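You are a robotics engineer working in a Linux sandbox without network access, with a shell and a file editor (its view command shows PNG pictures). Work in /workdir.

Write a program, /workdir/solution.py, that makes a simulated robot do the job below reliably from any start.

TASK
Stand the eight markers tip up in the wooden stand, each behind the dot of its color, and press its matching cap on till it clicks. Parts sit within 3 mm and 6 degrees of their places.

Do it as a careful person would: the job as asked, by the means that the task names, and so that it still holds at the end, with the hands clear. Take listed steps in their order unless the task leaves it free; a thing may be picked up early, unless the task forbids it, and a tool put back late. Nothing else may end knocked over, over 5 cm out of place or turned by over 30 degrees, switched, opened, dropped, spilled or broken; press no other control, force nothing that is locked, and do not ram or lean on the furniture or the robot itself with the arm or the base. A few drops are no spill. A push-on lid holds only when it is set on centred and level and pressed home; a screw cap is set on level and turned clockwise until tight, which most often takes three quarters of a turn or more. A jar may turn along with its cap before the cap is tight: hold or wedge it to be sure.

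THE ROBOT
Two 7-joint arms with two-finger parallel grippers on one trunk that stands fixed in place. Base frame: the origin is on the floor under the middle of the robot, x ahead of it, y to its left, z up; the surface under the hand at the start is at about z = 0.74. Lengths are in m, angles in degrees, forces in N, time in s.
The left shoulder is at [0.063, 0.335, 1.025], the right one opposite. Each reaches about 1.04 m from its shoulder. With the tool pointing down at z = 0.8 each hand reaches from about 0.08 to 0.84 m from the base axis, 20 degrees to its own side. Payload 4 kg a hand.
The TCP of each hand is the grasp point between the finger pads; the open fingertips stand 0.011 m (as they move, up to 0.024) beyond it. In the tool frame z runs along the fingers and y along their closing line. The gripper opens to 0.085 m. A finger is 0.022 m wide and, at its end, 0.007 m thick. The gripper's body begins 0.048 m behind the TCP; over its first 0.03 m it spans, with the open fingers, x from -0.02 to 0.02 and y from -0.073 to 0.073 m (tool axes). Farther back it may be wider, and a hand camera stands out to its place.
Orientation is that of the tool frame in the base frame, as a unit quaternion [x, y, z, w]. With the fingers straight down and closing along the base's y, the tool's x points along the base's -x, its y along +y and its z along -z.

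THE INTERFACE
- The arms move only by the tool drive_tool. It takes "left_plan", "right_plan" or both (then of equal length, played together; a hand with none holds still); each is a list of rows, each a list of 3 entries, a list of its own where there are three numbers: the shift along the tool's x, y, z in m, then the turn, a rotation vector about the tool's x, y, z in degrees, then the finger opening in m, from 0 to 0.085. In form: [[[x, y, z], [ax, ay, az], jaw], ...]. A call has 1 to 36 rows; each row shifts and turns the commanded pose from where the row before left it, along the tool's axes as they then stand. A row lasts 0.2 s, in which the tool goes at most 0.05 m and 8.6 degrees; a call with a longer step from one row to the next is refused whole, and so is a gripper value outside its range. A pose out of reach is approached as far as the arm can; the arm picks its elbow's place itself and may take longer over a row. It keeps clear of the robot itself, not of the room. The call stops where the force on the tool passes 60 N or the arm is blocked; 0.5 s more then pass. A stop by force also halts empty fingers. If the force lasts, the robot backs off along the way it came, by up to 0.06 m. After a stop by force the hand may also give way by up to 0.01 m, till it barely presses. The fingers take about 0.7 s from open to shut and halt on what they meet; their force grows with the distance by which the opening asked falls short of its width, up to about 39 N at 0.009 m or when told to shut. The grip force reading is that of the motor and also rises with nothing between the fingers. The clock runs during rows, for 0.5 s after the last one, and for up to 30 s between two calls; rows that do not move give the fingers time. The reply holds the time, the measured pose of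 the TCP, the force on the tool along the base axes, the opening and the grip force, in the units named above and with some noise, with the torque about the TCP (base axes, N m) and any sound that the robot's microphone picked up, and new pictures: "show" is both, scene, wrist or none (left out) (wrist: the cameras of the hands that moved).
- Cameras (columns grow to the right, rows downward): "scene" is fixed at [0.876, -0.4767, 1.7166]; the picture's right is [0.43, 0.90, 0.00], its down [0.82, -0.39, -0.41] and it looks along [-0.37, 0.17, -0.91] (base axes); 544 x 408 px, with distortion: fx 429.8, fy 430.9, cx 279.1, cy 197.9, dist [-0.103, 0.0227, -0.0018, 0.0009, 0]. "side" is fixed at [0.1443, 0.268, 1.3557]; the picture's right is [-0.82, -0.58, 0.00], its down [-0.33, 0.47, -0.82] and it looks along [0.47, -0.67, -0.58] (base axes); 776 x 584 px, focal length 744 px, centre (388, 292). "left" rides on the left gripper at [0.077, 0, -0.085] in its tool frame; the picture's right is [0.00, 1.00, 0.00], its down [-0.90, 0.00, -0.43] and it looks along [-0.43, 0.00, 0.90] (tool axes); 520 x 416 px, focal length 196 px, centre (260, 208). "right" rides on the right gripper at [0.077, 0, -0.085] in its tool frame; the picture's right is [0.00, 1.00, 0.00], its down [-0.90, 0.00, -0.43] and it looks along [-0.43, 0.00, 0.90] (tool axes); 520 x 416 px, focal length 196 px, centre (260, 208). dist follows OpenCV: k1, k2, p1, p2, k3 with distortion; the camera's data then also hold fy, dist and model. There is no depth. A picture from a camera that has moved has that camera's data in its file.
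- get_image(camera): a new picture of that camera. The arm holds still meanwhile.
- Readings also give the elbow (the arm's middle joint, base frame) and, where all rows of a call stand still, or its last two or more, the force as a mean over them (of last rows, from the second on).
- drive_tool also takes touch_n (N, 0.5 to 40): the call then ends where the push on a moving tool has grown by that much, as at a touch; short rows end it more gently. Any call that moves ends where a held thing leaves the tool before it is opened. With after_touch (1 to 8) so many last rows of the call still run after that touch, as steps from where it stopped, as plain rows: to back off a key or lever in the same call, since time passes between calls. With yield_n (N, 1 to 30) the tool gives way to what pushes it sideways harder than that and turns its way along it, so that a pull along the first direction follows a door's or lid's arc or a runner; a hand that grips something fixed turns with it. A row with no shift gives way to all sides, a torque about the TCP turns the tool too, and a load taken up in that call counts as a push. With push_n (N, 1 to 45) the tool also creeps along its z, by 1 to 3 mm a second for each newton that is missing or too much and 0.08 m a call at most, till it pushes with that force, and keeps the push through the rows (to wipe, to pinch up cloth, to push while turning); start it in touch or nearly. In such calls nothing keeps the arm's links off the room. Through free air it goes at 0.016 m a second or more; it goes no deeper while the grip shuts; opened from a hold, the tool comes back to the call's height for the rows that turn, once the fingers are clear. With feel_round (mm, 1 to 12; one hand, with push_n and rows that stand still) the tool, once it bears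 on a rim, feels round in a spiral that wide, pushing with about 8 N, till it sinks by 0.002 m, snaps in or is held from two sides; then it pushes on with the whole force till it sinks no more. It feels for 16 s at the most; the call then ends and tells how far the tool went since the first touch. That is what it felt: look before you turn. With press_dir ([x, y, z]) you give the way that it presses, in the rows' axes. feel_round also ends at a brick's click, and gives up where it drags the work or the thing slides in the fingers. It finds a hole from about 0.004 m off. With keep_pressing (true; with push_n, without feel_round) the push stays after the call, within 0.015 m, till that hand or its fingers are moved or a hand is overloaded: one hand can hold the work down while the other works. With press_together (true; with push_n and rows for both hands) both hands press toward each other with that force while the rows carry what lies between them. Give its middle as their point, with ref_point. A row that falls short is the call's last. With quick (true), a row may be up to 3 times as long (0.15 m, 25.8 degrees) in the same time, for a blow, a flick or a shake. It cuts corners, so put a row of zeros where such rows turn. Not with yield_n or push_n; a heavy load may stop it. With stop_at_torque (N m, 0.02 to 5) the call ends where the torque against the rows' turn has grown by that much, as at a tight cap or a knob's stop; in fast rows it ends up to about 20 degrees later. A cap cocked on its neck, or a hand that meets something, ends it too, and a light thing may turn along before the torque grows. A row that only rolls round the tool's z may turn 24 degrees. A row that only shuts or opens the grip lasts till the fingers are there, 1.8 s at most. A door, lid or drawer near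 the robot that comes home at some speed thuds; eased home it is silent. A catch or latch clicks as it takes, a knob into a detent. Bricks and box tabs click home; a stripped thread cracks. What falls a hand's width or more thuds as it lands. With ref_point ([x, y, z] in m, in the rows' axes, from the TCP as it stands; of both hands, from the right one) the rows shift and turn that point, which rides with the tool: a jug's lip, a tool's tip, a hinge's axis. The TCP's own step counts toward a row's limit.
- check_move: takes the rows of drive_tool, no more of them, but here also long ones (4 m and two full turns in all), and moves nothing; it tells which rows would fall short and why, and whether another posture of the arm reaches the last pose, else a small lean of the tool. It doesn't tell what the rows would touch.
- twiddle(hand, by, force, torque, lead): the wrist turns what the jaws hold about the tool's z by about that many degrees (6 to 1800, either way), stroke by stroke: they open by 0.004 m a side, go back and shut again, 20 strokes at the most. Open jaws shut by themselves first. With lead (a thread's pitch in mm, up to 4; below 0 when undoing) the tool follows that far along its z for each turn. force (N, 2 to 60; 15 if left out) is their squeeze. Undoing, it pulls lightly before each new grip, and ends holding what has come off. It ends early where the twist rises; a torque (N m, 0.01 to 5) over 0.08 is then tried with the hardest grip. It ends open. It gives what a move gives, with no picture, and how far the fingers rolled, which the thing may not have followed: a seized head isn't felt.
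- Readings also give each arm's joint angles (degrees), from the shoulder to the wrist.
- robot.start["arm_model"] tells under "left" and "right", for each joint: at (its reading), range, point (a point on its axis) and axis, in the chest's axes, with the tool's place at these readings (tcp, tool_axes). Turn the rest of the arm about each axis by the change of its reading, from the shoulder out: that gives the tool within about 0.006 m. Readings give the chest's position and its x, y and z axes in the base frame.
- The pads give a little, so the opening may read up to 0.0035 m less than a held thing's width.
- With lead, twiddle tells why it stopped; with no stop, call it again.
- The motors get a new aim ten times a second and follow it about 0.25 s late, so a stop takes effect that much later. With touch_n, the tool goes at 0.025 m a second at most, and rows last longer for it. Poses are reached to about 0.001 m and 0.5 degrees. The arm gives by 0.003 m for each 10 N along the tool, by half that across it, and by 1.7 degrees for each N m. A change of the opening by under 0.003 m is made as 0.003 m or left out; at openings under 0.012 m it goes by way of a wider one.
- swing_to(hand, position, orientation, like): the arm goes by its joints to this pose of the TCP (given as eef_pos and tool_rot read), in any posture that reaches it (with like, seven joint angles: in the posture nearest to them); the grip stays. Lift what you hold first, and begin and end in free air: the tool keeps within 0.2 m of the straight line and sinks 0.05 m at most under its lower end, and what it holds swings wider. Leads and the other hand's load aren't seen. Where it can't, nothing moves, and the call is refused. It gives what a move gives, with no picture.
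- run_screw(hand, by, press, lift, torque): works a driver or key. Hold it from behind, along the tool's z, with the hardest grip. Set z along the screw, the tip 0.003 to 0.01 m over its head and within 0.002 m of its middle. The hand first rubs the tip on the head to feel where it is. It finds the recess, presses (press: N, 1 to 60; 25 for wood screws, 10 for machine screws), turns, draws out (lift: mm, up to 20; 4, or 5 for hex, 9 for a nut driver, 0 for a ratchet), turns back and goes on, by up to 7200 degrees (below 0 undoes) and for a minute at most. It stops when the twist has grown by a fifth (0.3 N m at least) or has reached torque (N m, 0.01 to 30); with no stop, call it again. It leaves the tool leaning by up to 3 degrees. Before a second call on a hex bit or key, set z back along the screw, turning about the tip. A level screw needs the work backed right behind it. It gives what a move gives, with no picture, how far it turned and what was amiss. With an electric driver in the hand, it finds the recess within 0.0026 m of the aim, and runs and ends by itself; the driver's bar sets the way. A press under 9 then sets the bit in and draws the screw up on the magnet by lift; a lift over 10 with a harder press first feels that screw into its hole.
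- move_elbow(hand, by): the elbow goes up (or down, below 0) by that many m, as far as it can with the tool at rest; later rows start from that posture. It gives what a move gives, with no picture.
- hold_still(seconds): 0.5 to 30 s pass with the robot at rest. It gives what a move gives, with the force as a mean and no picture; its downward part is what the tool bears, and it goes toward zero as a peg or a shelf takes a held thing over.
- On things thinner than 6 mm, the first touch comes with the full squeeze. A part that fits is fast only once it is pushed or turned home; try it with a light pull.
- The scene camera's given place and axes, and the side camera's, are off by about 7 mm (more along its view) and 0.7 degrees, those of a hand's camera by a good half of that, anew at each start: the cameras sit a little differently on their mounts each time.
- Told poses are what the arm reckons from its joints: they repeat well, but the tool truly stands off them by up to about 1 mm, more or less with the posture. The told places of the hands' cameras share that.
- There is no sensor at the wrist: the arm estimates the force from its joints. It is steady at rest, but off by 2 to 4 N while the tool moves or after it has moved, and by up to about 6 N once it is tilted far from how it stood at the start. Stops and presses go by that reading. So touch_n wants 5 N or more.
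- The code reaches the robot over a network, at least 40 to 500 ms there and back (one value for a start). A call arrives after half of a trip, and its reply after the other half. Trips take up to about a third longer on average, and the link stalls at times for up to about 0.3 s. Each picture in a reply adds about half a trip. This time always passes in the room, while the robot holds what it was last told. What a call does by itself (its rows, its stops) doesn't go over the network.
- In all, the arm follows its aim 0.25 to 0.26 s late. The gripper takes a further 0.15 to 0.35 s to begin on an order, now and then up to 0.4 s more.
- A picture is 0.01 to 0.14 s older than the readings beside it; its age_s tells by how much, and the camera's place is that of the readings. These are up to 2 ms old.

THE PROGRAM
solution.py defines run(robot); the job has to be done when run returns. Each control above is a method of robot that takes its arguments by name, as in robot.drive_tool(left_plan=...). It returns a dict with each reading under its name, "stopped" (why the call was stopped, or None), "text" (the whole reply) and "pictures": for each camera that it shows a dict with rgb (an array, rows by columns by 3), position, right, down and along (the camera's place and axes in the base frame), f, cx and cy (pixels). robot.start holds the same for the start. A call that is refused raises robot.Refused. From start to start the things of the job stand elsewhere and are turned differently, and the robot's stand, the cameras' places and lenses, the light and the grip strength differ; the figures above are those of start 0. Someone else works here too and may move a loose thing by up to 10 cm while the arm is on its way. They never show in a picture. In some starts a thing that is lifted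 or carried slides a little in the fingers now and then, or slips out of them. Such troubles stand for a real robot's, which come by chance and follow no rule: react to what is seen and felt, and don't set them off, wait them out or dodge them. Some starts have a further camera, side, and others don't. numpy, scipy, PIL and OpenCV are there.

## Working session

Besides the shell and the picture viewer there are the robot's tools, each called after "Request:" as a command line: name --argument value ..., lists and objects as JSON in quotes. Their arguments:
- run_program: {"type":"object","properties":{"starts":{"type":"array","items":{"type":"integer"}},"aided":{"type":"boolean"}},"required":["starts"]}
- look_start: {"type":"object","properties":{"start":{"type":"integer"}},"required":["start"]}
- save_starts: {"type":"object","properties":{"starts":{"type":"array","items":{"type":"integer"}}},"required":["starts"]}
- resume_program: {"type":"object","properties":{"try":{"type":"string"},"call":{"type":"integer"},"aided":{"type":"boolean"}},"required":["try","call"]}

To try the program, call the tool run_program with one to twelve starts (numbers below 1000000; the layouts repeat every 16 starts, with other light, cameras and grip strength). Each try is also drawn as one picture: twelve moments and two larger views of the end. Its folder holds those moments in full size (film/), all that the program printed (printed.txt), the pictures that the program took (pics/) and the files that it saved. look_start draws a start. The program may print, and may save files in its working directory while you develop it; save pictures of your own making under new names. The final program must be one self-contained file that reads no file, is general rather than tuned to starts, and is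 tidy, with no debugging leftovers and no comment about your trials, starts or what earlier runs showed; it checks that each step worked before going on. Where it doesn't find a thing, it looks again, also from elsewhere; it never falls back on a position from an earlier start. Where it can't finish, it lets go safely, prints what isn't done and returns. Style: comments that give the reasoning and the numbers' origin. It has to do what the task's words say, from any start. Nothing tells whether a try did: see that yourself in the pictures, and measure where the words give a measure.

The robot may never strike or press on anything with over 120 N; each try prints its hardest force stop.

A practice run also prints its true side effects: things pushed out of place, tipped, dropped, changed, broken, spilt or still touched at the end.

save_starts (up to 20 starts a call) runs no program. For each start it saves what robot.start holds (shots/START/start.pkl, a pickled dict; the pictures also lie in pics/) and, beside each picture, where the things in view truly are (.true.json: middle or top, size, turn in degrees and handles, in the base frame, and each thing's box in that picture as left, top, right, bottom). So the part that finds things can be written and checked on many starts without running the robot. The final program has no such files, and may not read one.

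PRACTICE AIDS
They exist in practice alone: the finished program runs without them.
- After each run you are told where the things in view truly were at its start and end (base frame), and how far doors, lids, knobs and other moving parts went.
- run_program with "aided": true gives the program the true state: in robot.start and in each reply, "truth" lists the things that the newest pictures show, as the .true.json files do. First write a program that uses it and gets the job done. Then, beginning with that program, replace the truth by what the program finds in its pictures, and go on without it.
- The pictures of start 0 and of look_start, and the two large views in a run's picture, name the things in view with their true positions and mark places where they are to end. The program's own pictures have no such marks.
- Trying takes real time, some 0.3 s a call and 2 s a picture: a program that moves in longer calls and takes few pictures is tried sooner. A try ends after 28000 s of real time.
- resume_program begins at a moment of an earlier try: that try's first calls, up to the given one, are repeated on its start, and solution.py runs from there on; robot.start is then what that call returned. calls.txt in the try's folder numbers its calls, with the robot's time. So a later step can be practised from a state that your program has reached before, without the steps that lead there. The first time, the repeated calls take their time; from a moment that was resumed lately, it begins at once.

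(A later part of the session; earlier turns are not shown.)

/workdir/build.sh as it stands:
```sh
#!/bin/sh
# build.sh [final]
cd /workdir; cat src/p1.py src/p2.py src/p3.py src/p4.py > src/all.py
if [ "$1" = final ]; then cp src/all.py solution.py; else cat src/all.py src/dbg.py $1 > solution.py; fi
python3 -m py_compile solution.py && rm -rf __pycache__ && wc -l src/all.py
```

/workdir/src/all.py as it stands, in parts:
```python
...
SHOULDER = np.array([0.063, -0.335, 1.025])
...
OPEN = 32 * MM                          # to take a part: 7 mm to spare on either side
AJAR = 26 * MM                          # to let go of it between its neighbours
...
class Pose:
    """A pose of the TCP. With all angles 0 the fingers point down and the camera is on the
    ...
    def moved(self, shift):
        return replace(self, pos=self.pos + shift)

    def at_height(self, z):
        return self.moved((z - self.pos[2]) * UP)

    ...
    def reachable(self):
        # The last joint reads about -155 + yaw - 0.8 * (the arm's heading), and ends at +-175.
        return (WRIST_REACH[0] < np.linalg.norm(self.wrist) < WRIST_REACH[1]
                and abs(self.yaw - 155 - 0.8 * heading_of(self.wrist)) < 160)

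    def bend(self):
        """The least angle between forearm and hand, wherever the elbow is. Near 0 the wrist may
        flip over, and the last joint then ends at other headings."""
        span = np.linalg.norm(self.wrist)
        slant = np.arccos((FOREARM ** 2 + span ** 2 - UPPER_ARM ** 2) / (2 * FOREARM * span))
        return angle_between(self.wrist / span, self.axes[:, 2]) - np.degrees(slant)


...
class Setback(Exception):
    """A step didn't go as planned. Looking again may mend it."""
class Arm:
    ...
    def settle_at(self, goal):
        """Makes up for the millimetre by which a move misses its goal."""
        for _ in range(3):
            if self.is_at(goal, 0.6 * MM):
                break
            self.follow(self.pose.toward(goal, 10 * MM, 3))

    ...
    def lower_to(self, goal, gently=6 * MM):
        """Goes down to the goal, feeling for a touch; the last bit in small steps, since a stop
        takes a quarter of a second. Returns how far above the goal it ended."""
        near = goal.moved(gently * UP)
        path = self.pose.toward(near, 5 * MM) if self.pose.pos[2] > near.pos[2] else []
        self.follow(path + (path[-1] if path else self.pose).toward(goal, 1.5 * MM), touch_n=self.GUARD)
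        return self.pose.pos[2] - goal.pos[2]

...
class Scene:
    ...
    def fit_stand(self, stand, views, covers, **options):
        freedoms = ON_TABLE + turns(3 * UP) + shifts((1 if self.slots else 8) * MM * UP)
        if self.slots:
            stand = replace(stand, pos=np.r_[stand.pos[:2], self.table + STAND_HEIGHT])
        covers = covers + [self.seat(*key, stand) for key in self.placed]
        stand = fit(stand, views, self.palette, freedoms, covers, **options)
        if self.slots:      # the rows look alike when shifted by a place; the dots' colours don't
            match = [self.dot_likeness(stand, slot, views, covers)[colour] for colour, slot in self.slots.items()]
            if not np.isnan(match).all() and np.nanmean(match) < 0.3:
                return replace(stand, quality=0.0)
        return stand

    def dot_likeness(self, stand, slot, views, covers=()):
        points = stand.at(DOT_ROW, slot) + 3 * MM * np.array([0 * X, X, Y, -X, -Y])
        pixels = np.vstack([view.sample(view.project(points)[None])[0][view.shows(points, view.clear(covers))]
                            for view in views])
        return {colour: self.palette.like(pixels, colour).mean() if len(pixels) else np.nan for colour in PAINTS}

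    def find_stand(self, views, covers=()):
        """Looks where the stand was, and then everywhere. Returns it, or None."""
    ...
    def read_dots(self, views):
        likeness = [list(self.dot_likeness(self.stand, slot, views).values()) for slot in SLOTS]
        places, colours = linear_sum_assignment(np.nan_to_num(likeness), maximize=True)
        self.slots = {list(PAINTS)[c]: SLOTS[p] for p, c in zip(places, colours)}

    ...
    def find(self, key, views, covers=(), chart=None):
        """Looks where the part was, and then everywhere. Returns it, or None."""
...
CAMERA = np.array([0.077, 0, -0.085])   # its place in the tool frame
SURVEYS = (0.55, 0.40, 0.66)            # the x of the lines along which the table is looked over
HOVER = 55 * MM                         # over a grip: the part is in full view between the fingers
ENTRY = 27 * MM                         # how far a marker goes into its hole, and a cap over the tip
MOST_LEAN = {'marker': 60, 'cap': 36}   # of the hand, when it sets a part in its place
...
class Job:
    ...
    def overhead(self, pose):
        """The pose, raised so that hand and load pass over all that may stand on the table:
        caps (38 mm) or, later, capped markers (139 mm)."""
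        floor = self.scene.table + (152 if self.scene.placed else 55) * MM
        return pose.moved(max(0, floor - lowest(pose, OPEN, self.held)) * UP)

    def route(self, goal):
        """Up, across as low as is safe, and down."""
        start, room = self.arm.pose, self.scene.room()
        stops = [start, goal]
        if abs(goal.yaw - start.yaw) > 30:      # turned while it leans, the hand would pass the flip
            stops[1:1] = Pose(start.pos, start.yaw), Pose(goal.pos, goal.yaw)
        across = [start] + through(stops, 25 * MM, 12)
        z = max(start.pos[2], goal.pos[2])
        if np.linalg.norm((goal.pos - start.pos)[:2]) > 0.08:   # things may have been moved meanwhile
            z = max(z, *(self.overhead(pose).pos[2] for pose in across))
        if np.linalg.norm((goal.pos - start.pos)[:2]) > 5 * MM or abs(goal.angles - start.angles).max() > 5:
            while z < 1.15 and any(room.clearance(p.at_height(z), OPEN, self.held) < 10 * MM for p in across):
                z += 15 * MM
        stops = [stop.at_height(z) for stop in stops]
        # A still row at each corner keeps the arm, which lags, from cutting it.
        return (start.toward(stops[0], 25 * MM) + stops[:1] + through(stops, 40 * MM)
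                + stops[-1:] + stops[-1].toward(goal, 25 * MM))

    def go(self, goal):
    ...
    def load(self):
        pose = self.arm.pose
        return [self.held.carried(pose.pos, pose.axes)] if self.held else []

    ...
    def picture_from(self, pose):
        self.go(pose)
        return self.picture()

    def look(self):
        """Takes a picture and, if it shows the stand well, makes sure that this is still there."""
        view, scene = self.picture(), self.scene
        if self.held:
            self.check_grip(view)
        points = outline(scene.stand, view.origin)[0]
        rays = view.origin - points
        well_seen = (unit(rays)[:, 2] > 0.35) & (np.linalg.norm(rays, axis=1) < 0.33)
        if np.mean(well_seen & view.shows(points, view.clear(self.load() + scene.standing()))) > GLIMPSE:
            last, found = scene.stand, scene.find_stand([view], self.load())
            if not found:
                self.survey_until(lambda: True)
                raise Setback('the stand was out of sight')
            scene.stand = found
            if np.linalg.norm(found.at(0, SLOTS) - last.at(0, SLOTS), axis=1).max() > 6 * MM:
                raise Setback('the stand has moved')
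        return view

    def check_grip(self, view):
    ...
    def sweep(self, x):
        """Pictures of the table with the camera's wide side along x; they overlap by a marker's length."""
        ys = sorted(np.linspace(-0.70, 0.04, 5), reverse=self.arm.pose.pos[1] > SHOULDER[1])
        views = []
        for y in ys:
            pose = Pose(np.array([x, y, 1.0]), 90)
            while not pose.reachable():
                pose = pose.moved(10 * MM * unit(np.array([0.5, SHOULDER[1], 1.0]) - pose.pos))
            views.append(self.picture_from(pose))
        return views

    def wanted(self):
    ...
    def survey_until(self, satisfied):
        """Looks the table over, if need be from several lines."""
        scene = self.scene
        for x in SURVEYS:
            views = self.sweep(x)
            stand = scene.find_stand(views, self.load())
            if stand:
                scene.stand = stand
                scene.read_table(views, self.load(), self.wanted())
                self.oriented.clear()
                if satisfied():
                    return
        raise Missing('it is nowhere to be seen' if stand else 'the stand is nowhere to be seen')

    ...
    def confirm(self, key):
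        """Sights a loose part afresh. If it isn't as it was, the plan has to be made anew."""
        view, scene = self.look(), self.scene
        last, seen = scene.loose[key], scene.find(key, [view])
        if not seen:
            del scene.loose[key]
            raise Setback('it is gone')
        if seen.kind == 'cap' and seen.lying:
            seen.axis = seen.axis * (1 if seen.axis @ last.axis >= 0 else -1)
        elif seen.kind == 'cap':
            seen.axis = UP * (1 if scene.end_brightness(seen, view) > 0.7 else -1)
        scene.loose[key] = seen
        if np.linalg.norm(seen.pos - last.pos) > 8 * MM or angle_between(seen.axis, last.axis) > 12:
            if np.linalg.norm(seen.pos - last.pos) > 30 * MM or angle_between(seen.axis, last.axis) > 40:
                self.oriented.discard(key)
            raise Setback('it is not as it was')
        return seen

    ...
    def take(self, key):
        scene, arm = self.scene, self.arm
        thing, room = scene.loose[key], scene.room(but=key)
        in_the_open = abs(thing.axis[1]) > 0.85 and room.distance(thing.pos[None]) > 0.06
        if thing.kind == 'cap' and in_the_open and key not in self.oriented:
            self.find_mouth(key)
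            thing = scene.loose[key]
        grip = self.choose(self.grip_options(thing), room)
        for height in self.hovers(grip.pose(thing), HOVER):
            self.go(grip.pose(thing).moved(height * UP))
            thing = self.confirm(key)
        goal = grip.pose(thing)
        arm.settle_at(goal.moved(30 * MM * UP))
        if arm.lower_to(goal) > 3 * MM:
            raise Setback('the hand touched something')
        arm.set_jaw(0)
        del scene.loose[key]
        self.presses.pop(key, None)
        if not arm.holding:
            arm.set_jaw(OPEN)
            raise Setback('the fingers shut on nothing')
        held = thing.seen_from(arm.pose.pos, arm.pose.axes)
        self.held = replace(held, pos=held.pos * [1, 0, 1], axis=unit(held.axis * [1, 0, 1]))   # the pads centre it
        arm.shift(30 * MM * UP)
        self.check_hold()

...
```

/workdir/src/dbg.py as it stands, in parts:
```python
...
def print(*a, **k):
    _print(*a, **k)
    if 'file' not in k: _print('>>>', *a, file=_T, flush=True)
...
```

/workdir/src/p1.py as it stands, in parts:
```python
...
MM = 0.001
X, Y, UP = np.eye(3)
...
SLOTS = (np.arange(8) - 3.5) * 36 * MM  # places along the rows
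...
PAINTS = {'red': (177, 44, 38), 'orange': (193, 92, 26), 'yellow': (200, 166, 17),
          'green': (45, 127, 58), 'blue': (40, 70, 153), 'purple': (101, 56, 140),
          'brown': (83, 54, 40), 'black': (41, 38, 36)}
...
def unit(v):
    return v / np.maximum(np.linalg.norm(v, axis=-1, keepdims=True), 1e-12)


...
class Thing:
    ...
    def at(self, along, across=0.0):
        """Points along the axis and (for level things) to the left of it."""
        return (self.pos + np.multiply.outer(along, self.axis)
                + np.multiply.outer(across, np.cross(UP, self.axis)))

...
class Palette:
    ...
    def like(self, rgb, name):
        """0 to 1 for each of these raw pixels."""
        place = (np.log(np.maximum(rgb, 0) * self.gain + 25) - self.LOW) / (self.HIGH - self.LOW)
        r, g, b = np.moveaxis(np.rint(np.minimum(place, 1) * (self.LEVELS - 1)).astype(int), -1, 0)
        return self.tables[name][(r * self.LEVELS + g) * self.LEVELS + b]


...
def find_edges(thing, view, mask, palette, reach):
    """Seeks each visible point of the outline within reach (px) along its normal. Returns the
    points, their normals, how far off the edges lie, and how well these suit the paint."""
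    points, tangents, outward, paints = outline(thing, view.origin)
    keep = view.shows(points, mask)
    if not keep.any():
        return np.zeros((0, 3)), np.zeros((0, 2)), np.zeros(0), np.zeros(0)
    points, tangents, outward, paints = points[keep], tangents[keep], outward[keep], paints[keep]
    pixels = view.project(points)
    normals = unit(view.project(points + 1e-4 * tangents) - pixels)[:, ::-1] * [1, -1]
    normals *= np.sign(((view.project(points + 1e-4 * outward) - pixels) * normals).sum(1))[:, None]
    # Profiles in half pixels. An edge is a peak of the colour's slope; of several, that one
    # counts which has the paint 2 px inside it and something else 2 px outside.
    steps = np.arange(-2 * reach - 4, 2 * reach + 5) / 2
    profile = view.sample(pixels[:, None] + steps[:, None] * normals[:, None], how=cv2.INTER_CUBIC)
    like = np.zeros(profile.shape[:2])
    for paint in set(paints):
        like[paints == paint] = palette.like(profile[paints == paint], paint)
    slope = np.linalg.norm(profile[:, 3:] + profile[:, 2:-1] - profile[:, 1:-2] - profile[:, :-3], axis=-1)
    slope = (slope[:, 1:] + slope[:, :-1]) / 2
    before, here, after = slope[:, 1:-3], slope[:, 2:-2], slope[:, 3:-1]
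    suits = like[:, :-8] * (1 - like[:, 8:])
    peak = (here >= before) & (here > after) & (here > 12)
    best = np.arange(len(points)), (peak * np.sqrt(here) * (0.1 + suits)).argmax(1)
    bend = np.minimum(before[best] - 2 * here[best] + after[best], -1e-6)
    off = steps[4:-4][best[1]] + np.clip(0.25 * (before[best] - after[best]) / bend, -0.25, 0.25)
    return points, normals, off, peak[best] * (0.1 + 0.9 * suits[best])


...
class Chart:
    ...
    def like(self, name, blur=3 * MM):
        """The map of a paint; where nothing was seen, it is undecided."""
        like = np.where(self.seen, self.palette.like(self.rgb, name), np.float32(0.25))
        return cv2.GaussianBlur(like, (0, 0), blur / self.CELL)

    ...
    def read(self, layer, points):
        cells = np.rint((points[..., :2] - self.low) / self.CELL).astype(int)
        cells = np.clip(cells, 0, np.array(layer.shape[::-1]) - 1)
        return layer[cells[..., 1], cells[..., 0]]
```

```bash
cd /workdir && for s in 1 6 8; do echo "== $s"; python3 - <<E
import re
L=open('runs/011_start$s/trace.txt').read().split('\n')
for i,l in enumerate(L):
    if 'slipped out' in l:
        col,kind=re.match(r'>>> (\w+) (\w+)',l).groups()
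        j=i
        while not re.match(r'(take|put_down|set_in_place) ',L[j]): j-=1
        k=i
        while not L[k].startswith('   lower_to'): k-=1
        print(l); print('  in',L[j][:40],'| took at',L[k][12:70]); print('  ',L[i-1][:200])
        for m in L[i:]:
            if f'find -> <{col} {kind}' in m or (f'is_seated [{kind},{col}]' in m and 'True' in m): print('  ',m[:120]); break
E
done
```

```text
== 1
>>> orange marker: the orange marker slipped out
  in put_down #107 | took at P([ 590.  -611.5  776.8] [0.1 0.  0. ]) -> -0.0004 
         #109 t255.5 [0.4394, -0.4037, 0.9045] F [-1.1, 0.9, 0.0] w 0.0 stopped in row 23 (right hand): the held thing left the tool; the commanded pose is now th heard: thud
      find -> <orange marker [ 441.3 -401.7  748.1] [-0.006  1.     0.   ] q0.89> err [-0.7  0.3  0.1] tilt 90 [View28,View
>>> brown marker: the brown marker slipped out
  in set_in_place #333 [marker,brown] | took at P([ 411.1 -194.5  766.3] [ 90.4 -45.    0. ]) -> 0.0006 
         #335 t733.9 [0.4107, -0.1948, 0.969] F [-3.6, 1.5, 1.9] w 0.0 stopped in row 13 (right hand): the held thing left the tool; the commanded pose is now th heard: thud
      find -> <brown marker [ 405.7 -190.3  748.1] [0.019 1.    0.   ] q0.89> err [-0.3 -0.3  0.1] tilt 90 [View73,View74,V
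>>> black marker: the black marker slipped out
  in put_down #380 | took at P([ 590.2 -564.2  776.5] [0.1 0.  0. ]) -> -0.0003 
         #382 t836.2 [0.5899, -0.565, 0.9188] F [-1.4, 0.2, 2.5] w 0.0 stopped in row 7 (right hand): the held thing left the tool; the commanded pose is now the heard: thud
      find -> <black marker [ 591.1 -569.6  758.4] [ 0.738 -0.668  0.094] q0.82> err [ 0.1  0.4 -0.6] tilt 81 [View87,View8
== 6
>>> red cap: the red cap slipped out
  in put_down #55 | took at P([ 438.8 -415.2  766.8] [269.8 -45.    0. ]) -> 0.0013 
         #57 t122.1 [0.4383, -0.4156, 0.8412] F [0.2, -0.2, 0.4] w 0.0 stopped in row 4 (right hand): the held thing left the tool; the commanded pose is now the
      find -> <red cap [ 438.6 -361.5  749.1] [-0.021  1.     0.   ] q0.87> err [0.6 0.5 0.1] tilt 90 [View19,View20,View21
>>> orange marker: the orange marker slipped out
  in put_down #224 | took at P([ 590.1 -611.7  776. ] [-0.1  0.   0. ]) -> -0.0007 
         #226 t448.6 [0.4471, -0.4334, 0.9172] F [0.6, 0.5, 1.8] w 0.0 stopped in row 20 (right hand): the held thing left the tool; the commanded pose is now th heard: thud
      find -> <orange marker [ 442.7 -449.   748.1] [0.276 0.961 0.   ] q0.92> err [ 0.7 -0.   0.1] tilt 90 [View53,View54,
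>>> purple marker: the purple marker slipped out
  in set_in_place #408 [marker,purple] | took at P([ 416.4 -235.   766.3] [ 90.3 -45.    0. ]) -> -0.0001 
         #410 t794.6 [0.4172, -0.236, 0.9695] F [-0.1, -0.2, 1.0] w 0.0 stopped in row 15 (right hand): the held thing left the tool; the commanded pose is now th heard: thud
      find -> <purple marker [ 409.6 -203.1  748.1] [0. 1. 0.] q0.89> err [ 0.6 -0.1  0.1] tilt 90 [View90,View91,View92,Vi
== 8
>>> blue marker: the blue marker slipped out
  in put_down #291 | took at P([ 590.5 -657.6  775.7] [0.1 0.  0. ]) -> 0.0002 
         #293 t539.5 [0.3819, -0.3624, 0.9203] F [1.0, -0.4, 2.3] w 0.0 stopped in row 22 (right hand): the held thing left the tool; the commanded pose is now th heard: thud
      find -> <blue marker [ 356.6 -362.1  748.1] [-0.041  0.999  0.   ] q0.90> err [-0.4 -0.1  0.1] tilt 90 [View67,View68
>>> yellow marker: the yellow marker slipped out
  in set_in_place #413 [marker,yellow] | took at P([ 375.5 -354.9  766.4] [ 90.4 -45.    0. ]) -> 0.0006 
         #415 t769.0 [0.3766, -0.3548, 0.9696] F [0.1, 0.3, 2.9] w 0.0 stopped in row 10 (right hand): the held thing left the tool; the commanded pose is now th heard: thud
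      find -> <yellow marker [ 375.3 -374.5  748.1] [-0.019  1.     0.   ] q0.77> err [ 0.3 -0.5  0.1] tilt 90 [View96,View
>>> orange marker: the orange marker slipped out
  in set_in_place #482 [marker,orange] | took at P([ 440.6 -254.1  766.4] [ 90.3 -45.    0. ]) -> -0.0005 
         #484 t887.1 [0.4402, -0.2535, 0.8653] F [-0.5, 0.6, 2.9] w 0.0 stopped in row 3 (right hand): the held thing left the tool; the commanded pose is now the
      find -> <orange marker [ 436.2 -262.9  748.1] [-0.074  0.997  0.   ] q0.87> err [ 0.2 -0.9  0.1] tilt 90 [View112,Vie
>>> orange marker: the orange marker slipped out
  in set_in_place #510 [marker,orange] | took at P([ 435.6 -256.3  766.4] [ 94.1 -45.    0. ]) -> 0.0004 
         #512 t940.3 [0.4349, -0.2567, 0.9462] F [0.5, 0.3, 1.8] w 0.0 stopped in row 7 (right hand): the held thing left the tool; the commanded pose is now the heard: thud
      find -> <orange marker [ 443.1 -274.6  748.1] [-0.059  0.998  0.   ] q0.89> err [ 0.1 -0.6  0.1] tilt 90 [View121,Vie
```

```bash
cd /workdir && cat > exp/sub.py <<'E'
def sub(f, old, new):
    p = f'/workdir/src/{f}.py'; s = open(p).read()
    assert s.count(old) == 1, (f, s.count(old), old[:60])
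    open(p, 'w').write(s.replace(old, new))
E
python3 - <<'E'
exec(open('/workdir/exp/sub.py').read())
# 1. route
sub('p2', '''    def bend(self):''', '''    def within_reach(self):
        """The pose, drawn toward the middle of the arm's range as far as need be."""
        way = np.array([0.5, SHOULDER[1], self.pos[2]]) - self.pos
        poses = (self.moved(share * way) for share in np.linspace(0, 1, 41))
        return next((pose for pose in poses if pose.reachable()), self)

    def bend(self):''')
sub('p4', '''            stops[1:1] = Pose(start.pos, start.yaw), Pose(goal.pos, goal.yaw)
''', '''            stops[1:1] = [Pose(end.pos, end.yaw).at_height(SURVEY_Z).within_reach() for end in stops]
''')
sub('p4', '''SURVEYS = (0.55, 0.40, 0.66)            # the x of the lines along which the table is looked over
''', '''SURVEYS = (0.55, 0.40, 0.66)            # the x of the lines along which the table is looked over
SURVEY_Z = 1.0                          # and their height, which no other move needs to pass
''')
sub('p4', '''        views = []
        for y in ys:
            pose = Pose(np.array([x, y, 1.0]), 90)
            while not pose.reachable():
                pose = pose.moved(10 * MM * unit(np.array([0.5, SHOULDER[1], 1.0]) - pose.pos))
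            views.append(self.picture_from(pose))
        return views
''', '''        return [self.picture_from(Pose(np.array([x, y, SURVEY_Z]), 90).within_reach()) for y in ys]
''')
sub('p4', '''            z = max(z, *(self.overhead(pose).pos[2] for pose in across))
''', '''            z = max(z, *(self.overhead(pose.at_height(z)).pos[2] for pose in across))
''')
# 2. stand edges and dots
sub('p1', '''    suits = like[:, :-8] * (1 - like[:, 8:])
''', '''    # The stand's own sides, and a brown dot in glare, differ from its top in shade alone.
    light = profile.sum(-1)
    darker = (paints == 'wood')[:, None] & (light[:, 8:] < 0.82 * light[:, :-8])
    suits = like[:, :-8] * np.maximum(1 - like[:, 8:], darker)
''')
sub('p3', '''        if self.slots:      # the rows look alike when shifted by a place; the dots' colours don't
            match = [self.dot_likeness(stand, slot, views, covers)[colour] for colour, slot in self.slots.items()]
            if not np.isnan(match).all() and np.nanmean(match) < 0.3:
                return replace(stand, quality=0.0)
        return stand
''', '''        # The rows look alike when shifted by a place, but then the dots show other colours.
        votes = 0.0
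        for colour, slot in self.slots.items():
            likeness = self.dot_likeness(stand, slot, views, covers)
            votes += likeness.pop(colour) - max(likeness.values())
        return stand if votes > -0.5 else replace(stand, quality=0.0)
''')
sub('p3', '''if len(pixels) else np.nan for colour in PAINTS}''', '''if len(pixels) else 0.0 for colour in PAINTS}''')
sub('p3', '''linear_sum_assignment(np.nan_to_num(likeness), maximize=True)''', '''linear_sum_assignment(likeness, maximize=True)''')
sub('p4', '''            last, found = scene.stand, scene.find_stand([view], self.load())
            if not found:
                self.survey_until(lambda: True)
                raise Setback('the stand was out of sight')
            scene.stand = found
            if np.linalg.norm(found.at(0, SLOTS) - last.at(0, SLOTS), axis=1).max() > 6 * MM:
                raise Setback('the stand has moved')
        return view
''', '''            last, found, pose = scene.stand, scene.find_stand([view], self.load()), self.arm.pose
            if found:
                scene.stand = found
            else:
                self.survey_until(lambda: True)
            if np.linalg.norm(scene.stand.at(0, SLOTS) - last.at(0, SLOTS), axis=1).max() > 6 * MM:
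                raise Setback('the stand has moved')
            if not found:
                self.go(pose)
        return view
''')
sub('p4', '''        view, scene = self.look(), self.scene
        last, seen = scene.loose[key], scene.find(key, [view])
        if not seen:
            del scene.loose[key]
''', '''        scene = self.scene
        last, view = scene.loose[key], self.look()
        seen = scene.find(key, [view])
        if not seen:
            scene.loose.pop(key, None)
''')
# 3. touch while taking
sub('p4', '''        arm.settle_at(goal.moved(30 * MM * UP))
        if arm.lower_to(goal) > 3 * MM:
            raise Setback('the hand touched something')
''', '''        for arm.jaw in OPEN, AJAR:      # narrower, the fingers may get past what they touched
            arm.settle_at(goal.moved(30 * MM * UP))
            if arm.lower_to(goal) < 3 * MM:
                break
        else:
            arm.jaw = OPEN
            raise Setback('the hand touched something')
''')
E
./build.sh && python3 exp/s6.py
```

```text
1466 src/all.py
2 45 0.99 0.99 [ 0.128 -0.237  0.   ] 0.125 [0.0, 0.0, 0.0, 0.0, 0.0, 0.0, 0.0, np.float32(0.97)]
6 120 0.92 0.92 [-0.19  -0.317  0.   ] 0.08223684210526316 [0.0, 0.0, 0.0, 0.0, 0.0, np.float32(0.85), 0.0, 0.0]
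6 151 0.99 0.99 [-0.394 -0.037  0.   ] 0.09210526315789473 [0.0, 0.0, 0.0, np.float32(0.98), 0.0, 0.0, 0.0, 0.0]
5 68 0.99 0.99 [ 0.187 -0.381  0.   ] 0.20394736842105263 [0.0, 0.0, np.float32(0.98), 0.0, 0.0, 0.0, 0.0, 0.0]
7 95 0.99 0.99 [-0.282 -0.111  0.   ] 0.08881578947368421 [np.float32(0.27), 0.0, 0.0, 0.0, 0.0, 0.0, 0.0, 0.0]
8 40 0.93 0.93 [0.764 0.078 0.   ] 0.2730263157894737 [np.float32(0.04), np.float32(0.0), np.float32(0.01), 0.0, 0.0, 0.0, 0.0, 0.0]
8 46 0.94 0.94 [0.077 0.152 0.   ] 0.27960526315789475 [np.float32(0.07), np.float32(0.0), np.float32(0.07), 0.0, 0.0, 0.0, 0.0, 0.0]
8 84 0.97 0.97 [-1.344  0.331  0.   ] 0.07894736842105263 [np.float32(0.99), 0.0, 0.0, 0.0, 0.0, 0.0, 0.0, 0.0]
```

```bash
cd /workdir && python3 - <<'E'
exec(open('/workdir/exp/sub.py').read())
sub('p4', '''        for arm.jaw in OPEN, AJAR:      # narrower, the fingers may get past what they touched
''', '''        for opening in OPEN, AJAR:      # narrower, the fingers may get past what they touched
            arm.jaw = opening
''')
E
./build.sh
```

```text
1467 src/all.py
```

Request:
run_program --starts '[16,20,21,25,26,27,28,29,30,31]'

```text
start 16: the program ran to its end; ended at 1808 s after 891 calls; force stops 0; side effects: none; picture: runs/012_start16/film.png
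truly, at the start (base frame, m): marker stand middle [0.585, -0.375, 0.756], turned -88.0 degrees; red marker middle [0.593, -0.108, 0.76], turned -90.0 degrees; orange marker middle [0.593, -0.611, 0.76], turned -90.0 degrees; yellow marker middle [0.593, -0.014, 0.76], turned -90.0 degrees; green marker middle [0.593, -0.155, 0.76], turned -90.0 degrees; blue marker middle [0.593, -0.658, 0.76], turned -90.0 degrees; purple marker middle [0.593, -0.061, 0.76], turned -90.0 degrees; brown marker middle [0.593, -0.705, 0.76], turned -90.0 degrees; black marker middle [0.593, -0.564, 0.76], turned -90.0 degrees; red marker cap middle [0.719, -0.404, 0.749], turned 23.0 degrees; orange marker cap middle [0.722, -0.226, 0.759], turned -78.0 degrees; yellow marker cap middle [0.711, -0.346, 0.759], turned -92.0 degrees; green marker cap middle [0.724, -0.511, 0.759], turned -72.0 degrees; blue marker cap middle [0.705, -0.308, 0.759], turned -109.0 degrees; purple marker cap middle [0.667, -0.492, 0.749], turned 142.0 degrees; brown marker cap middle [0.683, -0.243, 0.759], turned -108.0 degrees
truly, at the end (base frame, m): marker stand middle [0.584, -0.38, 0.756], turned -89.0 degrees; red marker middle [0.589, -0.254, 0.807], turned -51.0 degrees; orange marker middle [0.59, -0.29, 0.807], turned -57.0 degrees; yellow marker middle [0.59, -0.326, 0.807], turned -71.0 degrees; green marker middle [0.591, -0.362, 0.807], turned -44.0 degrees; blue marker middle [0.592, -0.398, 0.807], turned -33.0 degrees; purple marker middle [0.593, -0.434, 0.807], turned -78.0 degrees; brown marker middle [0.594, -0.47, 0.807], turned -61.0 degrees; black marker middle [0.595, -0.506, 0.807], turned -66.0 degrees; red marker cap middle [0.589, -0.254, 0.86], turned -58.0 degrees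; orange marker cap middle [0.59, -0.29, 0.86], turned -34.0 degrees; yellow marker cap middle [0.59, -0.326, 0.86], turned -106.0 degrees; green marker cap middle [0.591, -0.362, 0.86], turned -85.0 degrees; blue marker cap middle [0.592, -0.398, 0.86], turned -123.0 degrees; purple marker cap middle [0.593, -0.434, 0.86], turned -121.0 degrees; brown marker cap middle [0.594, -0.47, 0.86], turned -124.0 degrees
black cap: it is gone
black cap: it is not as it was
black cap: it is gone
black cap: it is not as it was
black cap: it is gone
black cap: it is not as it was
black cap: it is gone
black cap: it is not as it was
black cap: no room for the hand
black cap: no room for the hand
black cap: no room for the hand
black cap: no room for the hand
black cap: it is not as it was
black cap: it is gone
black cap: it is not as it was
black cap: it is gone
black cap: it is gone
black cap: it is gone
black cap: it is not as it was
black cap: no room for the hand
black cap: no room for the hand
black cap: it is gone
black cap: it is not as it was
black cap: it is gone
black cap: it is gone
black cap: it is not as it was
black cap: it is gone
Not done: the black cap is not in its place
calls [891, 237] real 1259 cpu 76

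start 20: the program ran to its end; ended at 1097 s after 675 calls; force stops 0; side effects: none; picture: runs/012_start20/film.png
truly, at the start (base frame, m): marker stand middle [0.511, -0.369, 0.756], turned -77.0 degrees; red marker middle [0.593, -0.108, 0.76], turned -90.0 degrees; orange marker middle [0.593, -0.611, 0.76], turned -90.0 degrees; yellow marker middle [0.593, -0.014, 0.76], turned -90.0 degrees; green marker middle [0.593, -0.155, 0.76], turned -90.0 degrees; blue marker middle [0.593, -0.658, 0.76], turned -90.0 degrees; purple marker middle [0.593, -0.061, 0.76], turned -90.0 degrees; brown marker middle [0.593, -0.705, 0.76], turned -90.0 degrees; black marker middle [0.593, -0.564, 0.76], turned -90.0 degrees; red marker cap middle [0.625, -0.406, 0.759], turned -121.0 degrees; orange marker cap middle [0.605, -0.235, 0.749], turned -91.0 degrees; yellow marker cap middle [0.625, -0.309, 0.759], turned -80.0 degrees; green marker cap middle [0.751, -0.542, 0.749], turned -180.0 degrees; blue marker cap middle [0.696, -0.223, 0.759], turned -54.0 degrees; purple marker cap middle [0.614, -0.512, 0.759], turned -93.0 degrees; brown marker cap middle [0.649, -0.237, 0.759], turned -62.0 degrees
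truly, at the end (base frame, m): marker stand middle [0.511, -0.371, 0.756], turned -77.0 degrees; red marker middle [0.491, -0.246, 0.807], turned -35.0 degrees; orange marker middle [0.499, -0.282, 0.807], turned -71.0 degrees; yellow marker middle [0.507, -0.317, 0.807], turned -71.0 degrees; green marker middle [0.515, -0.352, 0.807], turned -66.0 degrees; blue marker middle [0.523, -0.387, 0.807], turned -61.0 degrees; purple marker middle [0.531, -0.422, 0.807], turned -84.0 degrees; brown marker middle [0.539, -0.457, 0.807], turned -36.0 degrees; black marker middle [0.547, -0.492, 0.807], turned -77.0 degrees; red marker cap middle [0.491, -0.246, 0.86], turned -123.0 degrees; orange marker cap middle [0.499, -0.282, 0.86], turned -75.0 degrees; yellow marker cap middle [0.507, -0.317, 0.86], turned -107.0 degrees; green marker cap middle [0.515, -0.352, 0.86], turned -60.0 degrees; blue marker cap middle [0.523, -0.387, 0.86], turned -78.0 degrees; purple marker cap middle [0.531, -0.422, 0.86], turned -122.0 degrees; brown marker cap middle [0.539, -0.457, 0.86], turned -89.0 degrees
yellow marker: it is not as it was
All eight markers stand, with their caps on.
calls [675, 124] real 867 cpu 38

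start 21: the program ran to its end; ended at 1090 s after 665 calls; force stops 0; side effects: none; picture: runs/012_start21/film.png
truly, at the start (base frame, m): marker stand middle [0.617, -0.377, 0.756], turned -92.0 degrees; red marker middle [0.693, -0.108, 0.76], turned -90.0 degrees; orange marker middle [0.693, -0.611, 0.76], turned -90.0 degrees; yellow marker middle [0.693, -0.014, 0.76], turned -90.0 degrees; green marker middle [0.693, -0.155, 0.76], turned -90.0 degrees; blue marker middle [0.693, -0.658, 0.76], turned -90.0 degrees; purple marker middle [0.693, -0.061, 0.76], turned -90.0 degrees; brown marker middle [0.693, -0.705, 0.76], turned -90.0 degrees; black marker middle [0.693, -0.564, 0.76], turned -90.0 degrees; red marker cap middle [0.72, -0.311, 0.759], turned -64.0 degrees; orange marker cap middle [0.702, -0.219, 0.759], turned -108.0 degrees; yellow marker cap middle [0.741, -0.432, 0.759], turned -84.0 degrees; green marker cap middle [0.778, -0.561, 0.759], turned -91.0 degrees; blue marker cap middle [0.756, -0.224, 0.759], turned -101.0 degrees; purple marker cap middle [0.763, -0.493, 0.749], turned -137.0 degrees; brown marker cap middle [0.719, -0.378, 0.759], turned -126.0 degrees
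truly, at the end (base frame, m): marker stand middle [0.617, -0.379, 0.756], turned -92.0 degrees; red marker middle [0.631, -0.254, 0.807], turned -57.0 degrees; orange marker middle [0.629, -0.289, 0.807], turned -33.0 degrees; yellow marker middle [0.627, -0.325, 0.807], turned -64.0 degrees; green marker middle [0.626, -0.361, 0.807], turned -33.0 degrees; blue marker middle [0.625, -0.397, 0.807], turned -64.0 degrees; purple marker middle [0.623, -0.433, 0.807], turned -86.0 degrees; brown marker middle [0.622, -0.469, 0.807], turned -85.0 degrees; black marker middle [0.62, -0.505, 0.807], turned -80.0 degrees; red marker cap middle [0.631, -0.254, 0.86], turned -65.0 degrees; orange marker cap middle [0.629, -0.289, 0.86], turned -123.0 degrees; yellow marker cap middle [0.627, -0.325, 0.86], turned -101.0 degrees; green marker cap middle [0.626, -0.361, 0.86], turned -61.0 degrees; blue marker cap middle [0.625, -0.397, 0.86], turned -116.0 degrees; purple marker cap middle [0.623, -0.433, 0.86], turned -75.0 degrees; brown marker cap middle [0.622, -0.469, 0.86], turned -127.0 degrees
orange cap: it does not go in
All eight markers stand, with their caps on.
calls [665, 133] real 863 cpu 40

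start 25: the program ran to its end; ended at 930 s after 593 calls; force stops 0; side effects: none; picture: runs/012_start25/film.png
truly, at the start (base frame, m): marker stand middle [0.56, -0.408, 0.756], turned -88.0 degrees; red marker middle [0.643, -0.158, 0.76], turned -90.0 degrees; orange marker middle [0.643, -0.661, 0.76], turned -90.0 degrees; yellow marker middle [0.643, -0.064, 0.76], turned -90.0 degrees; green marker middle [0.643, -0.205, 0.76], turned -90.0 degrees; blue marker middle [0.643, -0.708, 0.76], turned -90.0 degrees; purple marker middle [0.643, -0.111, 0.76], turned -90.0 degrees; brown marker middle [0.643, -0.755, 0.76], turned -90.0 degrees; black marker middle [0.643, -0.614, 0.76], turned -90.0 degrees; red marker cap middle [0.728, -0.484, 0.759], turned -110.0 degrees; orange marker cap middle [0.67, -0.303, 0.759], turned -90.0 degrees; yellow marker cap middle [0.634, -0.362, 0.759], turned -89.0 degrees; green marker cap middle [0.668, -0.495, 0.759], turned -73.0 degrees; blue marker cap middle [0.749, -0.209, 0.759], turned -117.0 degrees; purple marker cap middle [0.634, -0.417, 0.759], turned -97.0 degrees; brown marker cap middle [0.709, -0.367, 0.759], turned -94.0 degrees
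truly, at the end (base frame, m): marker stand middle [0.559, -0.41, 0.756], turned -88.0 degrees; red marker middle [0.563, -0.284, 0.807], turned -45.0 degrees; orange marker middle [0.564, -0.319, 0.807], turned -44.0 degrees; yellow marker middle [0.565, -0.356, 0.807], turned -12.0 degrees; green marker middle [0.566, -0.392, 0.807], turned -86.0 degrees; blue marker middle [0.567, -0.428, 0.807], turned -31.0 degrees; purple marker middle [0.569, -0.464, 0.807], turned -64.0 degrees; brown marker middle [0.57, -0.499, 0.807], turned -82.0 degrees; black marker middle [0.571, -0.536, 0.807], turned -33.0 degrees; red marker cap middle [0.563, -0.284, 0.86], turned -105.0 degrees; orange marker cap middle [0.564, -0.319, 0.86], turned -90.0 degrees; yellow marker cap middle [0.565, -0.356, 0.86], turned -75.0 degrees; green marker cap middle [0.566, -0.392, 0.86], turned -74.0 degrees; blue marker cap middle [0.567, -0.428, 0.86], turned -106.0 degrees; purple marker cap middle [0.569, -0.464, 0.86], turned -81.0 degrees; brown marker cap middle [0.57, -0.499, 0.86], turned -108.0 degrees
All eight markers stand, with their caps on.
calls [593, 112] real 744 cpu 35

start 26: the program ran to its end; ended at 1150 s after 668 calls; force stops 0; side effects: none; picture: runs/012_start26/film.png
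truly, at the start (base frame, m): marker stand middle [0.519, -0.375, 0.756], turned -75.0 degrees; red marker middle [0.593, -0.108, 0.76], turned -90.0 degrees; orange marker middle [0.593, -0.611, 0.76], turned -90.0 degrees; yellow marker middle [0.593, -0.014, 0.76], turned -90.0 degrees; green marker middle [0.593, -0.155, 0.76], turned -90.0 degrees; blue marker middle [0.593, -0.658, 0.76], turned -90.0 degrees; purple marker middle [0.593, -0.061, 0.76], turned -90.0 degrees; brown marker middle [0.593, -0.705, 0.76], turned -90.0 degrees; black marker middle [0.593, -0.564, 0.76], turned -90.0 degrees; red marker cap middle [0.622, -0.329, 0.759], turned -91.0 degrees; orange marker cap middle [0.727, -0.217, 0.759], turned -89.0 degrees; yellow marker cap middle [0.72, -0.393, 0.749], turned 172.0 degrees; green marker cap middle [0.64, -0.423, 0.759], turned -119.0 degrees; blue marker cap middle [0.7, -0.169, 0.749], turned 143.0 degrees; purple marker cap middle [0.714, -0.447, 0.759], turned -110.0 degrees; brown marker cap middle [0.697, -0.282, 0.759], turned -105.0 degrees
truly, at the end (base frame, m): marker stand middle [0.519, -0.376, 0.756], turned -76.0 degrees; red marker middle [0.495, -0.253, 0.807], turned -35.0 degrees; orange marker middle [0.504, -0.287, 0.807], turned -21.0 degrees; yellow marker middle [0.514, -0.322, 0.807], turned -50.0 degrees; green marker middle [0.522, -0.357, 0.807], turned -56.0 degrees; blue marker middle [0.531, -0.392, 0.807], turned -63.0 degrees; purple marker middle [0.541, -0.427, 0.807], turned -88.0 degrees; brown marker middle [0.549, -0.461, 0.807], turned -77.0 degrees; black marker middle [0.558, -0.496, 0.807], turned -61.0 degrees; red marker cap middle [0.495, -0.253, 0.86], turned -105.0 degrees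; orange marker cap middle [0.504, -0.287, 0.86], turned -89.0 degrees; yellow marker cap middle [0.514, -0.322, 0.86], turned -90.0 degrees; green marker cap middle [0.522, -0.357, 0.86], turned -120.0 degrees; blue marker cap middle [0.531, -0.392, 0.86], turned -59.0 degrees; purple marker cap middle [0.541, -0.427, 0.86], turned -120.0 degrees; brown marker cap middle [0.549, -0.461, 0.86], turned -121.0 degrees
purple marker: it is not as it was
All eight markers stand, with their caps on.
calls [668, 130] real 913 cpu 41

start 27: the program ran to its end; ended at 1366 s after 708 calls; force stops 0; side effects: none; picture: runs/012_start27/film.png
truly, at the start (base frame, m): marker stand middle [0.522, -0.376, 0.756], turned -100.0 degrees; red marker middle [0.593, -0.108, 0.76], turned -90.0 degrees; orange marker middle [0.593, -0.611, 0.76], turned -90.0 degrees; yellow marker middle [0.593, -0.014, 0.76], turned -90.0 degrees; green marker middle [0.593, -0.155, 0.76], turned -90.0 degrees; blue marker middle [0.593, -0.658, 0.76], turned -90.0 degrees; purple marker middle [0.593, -0.061, 0.76], turned -90.0 degrees; brown marker middle [0.593, -0.705, 0.76], turned -90.0 degrees; black marker middle [0.593, -0.564, 0.76], turned -90.0 degrees; red marker cap middle [0.683, -0.437, 0.759], turned -81.0 degrees; orange marker cap middle [0.666, -0.207, 0.749], turned 111.0 degrees; yellow marker cap middle [0.611, -0.384, 0.749], turned -107.0 degrees; green marker cap middle [0.619, -0.463, 0.759], turned -83.0 degrees; blue marker cap middle [0.681, -0.143, 0.749], turned -26.0 degrees; purple marker cap middle [0.66, -0.528, 0.759], turned -64.0 degrees; brown marker cap middle [0.642, -0.295, 0.749], turned 34.0 degrees
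truly, at the end (base frame, m): marker stand middle [0.523, -0.377, 0.756], turned -100.0 degrees; red marker middle [0.553, -0.255, 0.807], turned -19.0 degrees; orange marker middle [0.547, -0.29, 0.807], turned -20.0 degrees; yellow marker middle [0.541, -0.325, 0.807], turned -48.0 degrees; green marker middle [0.534, -0.361, 0.807], turned -64.0 degrees; blue marker middle [0.527, -0.396, 0.807], turned -66.0 degrees; purple marker middle [0.521, -0.432, 0.807], turned -32.0 degrees; brown marker middle [0.514, -0.467, 0.807], turned -60.0 degrees; black marker middle [0.508, -0.502, 0.807], turned -34.0 degrees; red marker cap middle [0.553, -0.255, 0.86], turned -98.0 degrees; orange marker cap middle [0.547, -0.29, 0.86], turned -16.0 degrees; yellow marker cap middle [0.541, -0.325, 0.86], turned -61.0 degrees; green marker cap middle [0.534, -0.361, 0.86], turned -82.0 degrees; blue marker cap middle [0.527, -0.396, 0.86], turned -74.0 degrees; purple marker cap middle [0.521, -0.432, 0.86], turned -79.0 degrees; brown marker cap middle [0.514, -0.467, 0.86], turned -15.0 degrees
All eight markers stand, with their caps on.
calls [708, 137] real 1017 cpu 45

start 28: the program ran to its end; ended at 980 s after 549 calls; force stops 0; side effects: none; picture: runs/012_start28/film.png
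truly, at the start (base frame, m): marker stand middle [0.543, -0.358, 0.756], turned -72.0 degrees; red marker middle [0.593, -0.108, 0.76], turned -90.0 degrees; orange marker middle [0.593, -0.611, 0.76], turned -90.0 degrees; yellow marker middle [0.593, -0.014, 0.76], turned -90.0 degrees; green marker middle [0.593, -0.155, 0.76], turned -90.0 degrees; blue marker middle [0.593, -0.658, 0.76], turned -90.0 degrees; purple marker middle [0.593, -0.061, 0.76], turned -90.0 degrees; brown marker middle [0.593, -0.705, 0.76], turned -90.0 degrees; black marker middle [0.593, -0.564, 0.76], turned -90.0 degrees; red marker cap middle [0.691, -0.423, 0.759], turned -111.0 degrees; orange marker cap middle [0.713, -0.277, 0.759], turned -91.0 degrees; yellow marker cap middle [0.727, -0.356, 0.759], turned -89.0 degrees; green marker cap middle [0.713, -0.488, 0.759], turned -69.0 degrees; blue marker cap middle [0.658, -0.202, 0.759], turned -90.0 degrees; purple marker cap middle [0.656, -0.511, 0.759], turned -58.0 degrees; brown marker cap middle [0.648, -0.304, 0.759], turned -116.0 degrees
truly, at the end (base frame, m): marker stand middle [0.543, -0.361, 0.756], turned -72.0 degrees; red marker middle [0.513, -0.238, 0.807], turned -33.0 degrees; orange marker middle [0.524, -0.273, 0.807], turned -32.0 degrees; yellow marker middle [0.534, -0.307, 0.807], turned -18.0 degrees; green marker middle [0.545, -0.341, 0.807], turned -23.0 degrees; blue marker middle [0.557, -0.376, 0.807], turned -36.0 degrees; purple marker middle [0.568, -0.41, 0.807], turned -62.0 degrees; brown marker middle [0.578, -0.444, 0.807], turned -36.0 degrees; black marker middle [0.589, -0.478, 0.807], turned -72.0 degrees; red marker cap middle [0.513, -0.238, 0.86], turned -107.0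 degrees; orange marker cap middle [0.524, -0.273, 0.86], turned -77.0 degrees; yellow marker cap middle [0.534, -0.307, 0.86], turned -89.0 degrees; green marker cap middle [0.545, -0.341, 0.86], turned -90.0 degrees; blue marker cap middle [0.557, -0.376, 0.86], turned -91.0 degrees; purple marker cap middle [0.568, -0.41, 0.86], turned -90.0 degrees; brown marker cap middle [0.578, -0.444, 0.86], turned -131.0 degrees
All eight markers stand, with their caps on.
calls [549, 107] real 752 cpu 34

start 29: the program ran to its end; ended at 1309 s after 693 calls; force stops 0; side effects: none; picture: runs/012_start29/film.png
truly, at the start (base frame, m): marker stand middle [0.572, -0.362, 0.756], turned -101.0 degrees; red marker middle [0.593, -0.108, 0.76], turned -90.0 degrees; orange marker middle [0.593, -0.611, 0.76], turned -90.0 degrees; yellow marker middle [0.593, -0.014, 0.76], turned -90.0 degrees; green marker middle [0.593, -0.155, 0.76], turned -90.0 degrees; blue marker middle [0.593, -0.658, 0.76], turned -90.0 degrees; purple marker middle [0.593, -0.061, 0.76], turned -90.0 degrees; brown marker middle [0.593, -0.705, 0.76], turned -90.0 degrees; black marker middle [0.593, -0.564, 0.76], turned -90.0 degrees; red marker cap middle [0.676, -0.424, 0.759], turned -109.0 degrees; orange marker cap middle [0.679, -0.224, 0.759], turned -70.0 degrees; yellow marker cap middle [0.721, -0.394, 0.759], turned -100.0 degrees; green marker cap middle [0.739, -0.534, 0.759], turned -108.0 degrees; blue marker cap middle [0.746, -0.222, 0.759], turned -67.0 degrees; purple marker cap middle [0.679, -0.484, 0.749], turned -45.0 degrees; brown marker cap middle [0.673, -0.318, 0.759], turned -65.0 degrees
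truly, at the end (base frame, m): marker stand middle [0.572, -0.364, 0.756], turned -101.0 degrees; red marker middle [0.605, -0.243, 0.807], turned -16.0 degrees; orange marker middle [0.597, -0.278, 0.807], turned -18.0 degrees; yellow marker middle [0.59, -0.313, 0.807], turned -65.0 degrees; green marker middle [0.583, -0.348, 0.807], turned -67.0 degrees; blue marker middle [0.576, -0.384, 0.807], turned -42.0 degrees; purple marker middle [0.569, -0.419, 0.807], turned -31.0 degrees; brown marker middle [0.562, -0.454, 0.807], turned -64.0 degrees; black marker middle [0.555, -0.489, 0.807], turned -9.0 degrees; red marker cap middle [0.605, -0.243, 0.86], turned -109.0 degrees; orange marker cap middle [0.597, -0.278, 0.86], turned -71.0 degrees; yellow marker cap middle [0.59, -0.313, 0.86], turned -115.0 degrees; green marker cap middle [0.583, -0.348, 0.86], turned -94.0 degrees; blue marker cap middle [0.576, -0.384, 0.86], turned -69.0 degrees; purple marker cap middle [0.569, -0.419, 0.86], turned -74.0 degrees; brown marker cap middle [0.562, -0.454, 0.86], turned -66.0 degrees
black marker: the black marker slipped out
All eight markers stand, with their caps on.
calls [693, 167] real 961 cpu 58

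start 30: the program ran to its end; ended at 1199 s after 636 calls; force stops 0; side effects: none; picture: runs/012_start30/film.png
truly, at the start (base frame, m): marker stand middle [0.56, -0.377, 0.756], turned 94.0 degrees; red marker middle [0.593, -0.108, 0.76], turned -90.0 degrees; orange marker middle [0.593, -0.611, 0.76], turned -90.0 degrees; yellow marker middle [0.593, -0.014, 0.76], turned -90.0 degrees; green marker middle [0.593, -0.155, 0.76], turned -90.0 degrees; blue marker middle [0.593, -0.658, 0.76], turned -90.0 degrees; purple marker middle [0.593, -0.061, 0.76], turned -90.0 degrees; brown marker middle [0.593, -0.705, 0.76], turned -90.0 degrees; black marker middle [0.593, -0.564, 0.76], turned -90.0 degrees; red marker cap middle [0.629, -0.453, 0.759], turned -98.0 degrees; orange marker cap middle [0.663, -0.226, 0.759], turned -126.0 degrees; yellow marker cap middle [0.673, -0.346, 0.759], turned -72.0 degrees; green marker cap middle [0.69, -0.584, 0.749], turned 171.0 degrees; blue marker cap middle [0.681, -0.159, 0.749], turned -7.0 degrees; purple marker cap middle [0.7, -0.434, 0.759], turned -110.0 degrees; brown marker cap middle [0.675, -0.299, 0.759], turned -118.0 degrees
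truly, at the end (base frame, m): marker stand middle [0.559, -0.379, 0.756], turned 94.0 degrees; red marker middle [0.56, -0.506, 0.807], turned -33.0 degrees; orange marker middle [0.557, -0.47, 0.807], turned -61.0 degrees; yellow marker middle [0.555, -0.434, 0.807], turned -85.0 degrees; green marker middle [0.552, -0.398, 0.807], turned -35.0 degrees; blue marker middle [0.55, -0.362, 0.807], turned -70.0 degrees; purple marker middle [0.548, -0.326, 0.807], turned -62.0 degrees; brown marker middle [0.546, -0.29, 0.807], turned -24.0 degrees; black marker middle [0.543, -0.254, 0.807], turned -52.0 degrees; red marker cap middle [0.56, -0.506, 0.86], turned 171.0 degrees; orange marker cap middle [0.557, -0.47, 0.86], turned -156.0 degrees; yellow marker cap middle [0.555, -0.434, 0.86], turned -77.0 degrees; green marker cap middle [0.552, -0.398, 0.86], turned -75.0 degrees; blue marker cap middle [0.55, -0.362, 0.86], turned -45.0 degrees; purple marker cap middle [0.548, -0.326, 0.86], turned -126.0 degrees; brown marker cap middle [0.546, -0.29, 0.86], turned -118.0 degrees
brown marker: the brown marker slipped out
All eight markers stand, with their caps on.
calls [636, 126] real 917 cpu 43

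start 31: the program ran to its end; ended at 878 s after 550 calls; force stops 0; side effects: none; picture: runs/012_start31/film.png
truly, at the start (base frame, m): marker stand middle [0.511, -0.358, 0.756], turned -107.0 degrees; red marker middle [0.593, -0.108, 0.76], turned -90.0 degrees; orange marker middle [0.593, -0.611, 0.76], turned -90.0 degrees; yellow marker middle [0.593, -0.014, 0.76], turned -90.0 degrees; green marker middle [0.593, -0.155, 0.76], turned -90.0 degrees; blue marker middle [0.593, -0.658, 0.76], turned -90.0 degrees; purple marker middle [0.593, -0.061, 0.76], turned -90.0 degrees; brown marker middle [0.593, -0.705, 0.76], turned -90.0 degrees; black marker middle [0.593, -0.564, 0.76], turned -90.0 degrees; red marker cap middle [0.627, -0.32, 0.759], turned -69.0 degrees; orange marker cap middle [0.678, -0.231, 0.759], turned -107.0 degrees; yellow marker cap middle [0.688, -0.424, 0.759], turned -103.0 degrees; green marker cap middle [0.614, -0.479, 0.759], turned -110.0 degrees; blue marker cap middle [0.714, -0.158, 0.759], turned -77.0 degrees; purple marker cap middle [0.635, -0.431, 0.759], turned -112.0 degrees; brown marker cap middle [0.701, -0.342, 0.759], turned -114.0 degrees
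truly, at the end (base frame, m): marker stand middle [0.51, -0.362, 0.756], turned -107.0 degrees; red marker middle [0.555, -0.244, 0.807], turned -40.0 degrees; orange marker middle [0.544, -0.278, 0.807], turned -48.0 degrees; yellow marker middle [0.533, -0.313, 0.807], turned -51.0 degrees; green marker middle [0.523, -0.347, 0.807], turned -21.0 degrees; blue marker middle [0.513, -0.381, 0.807], turned -64.0 degrees; purple marker middle [0.502, -0.416, 0.807], turned -58.0 degrees; brown marker middle [0.491, -0.45, 0.807], turned -19.0 degrees; black marker middle [0.481, -0.485, 0.807], turned -33.0 degrees; red marker cap middle [0.555, -0.244, 0.86], turned -84.0 degrees; orange marker cap middle [0.544, -0.278, 0.86], turned -107.0 degrees; yellow marker cap middle [0.533, -0.313, 0.86], turned -104.0 degrees; green marker cap middle [0.523, -0.347, 0.86], turned -109.0 degrees; blue marker cap middle [0.513, -0.381, 0.86], turned -77.0 degrees; purple marker cap middle [0.502, -0.416, 0.86], turned -111.0 degrees; brown marker cap middle [0.491, -0.45, 0.86], turned -130.0 degrees
All eight markers stand, with their caps on.
calls [550, 108] real 714 cpu 37
```

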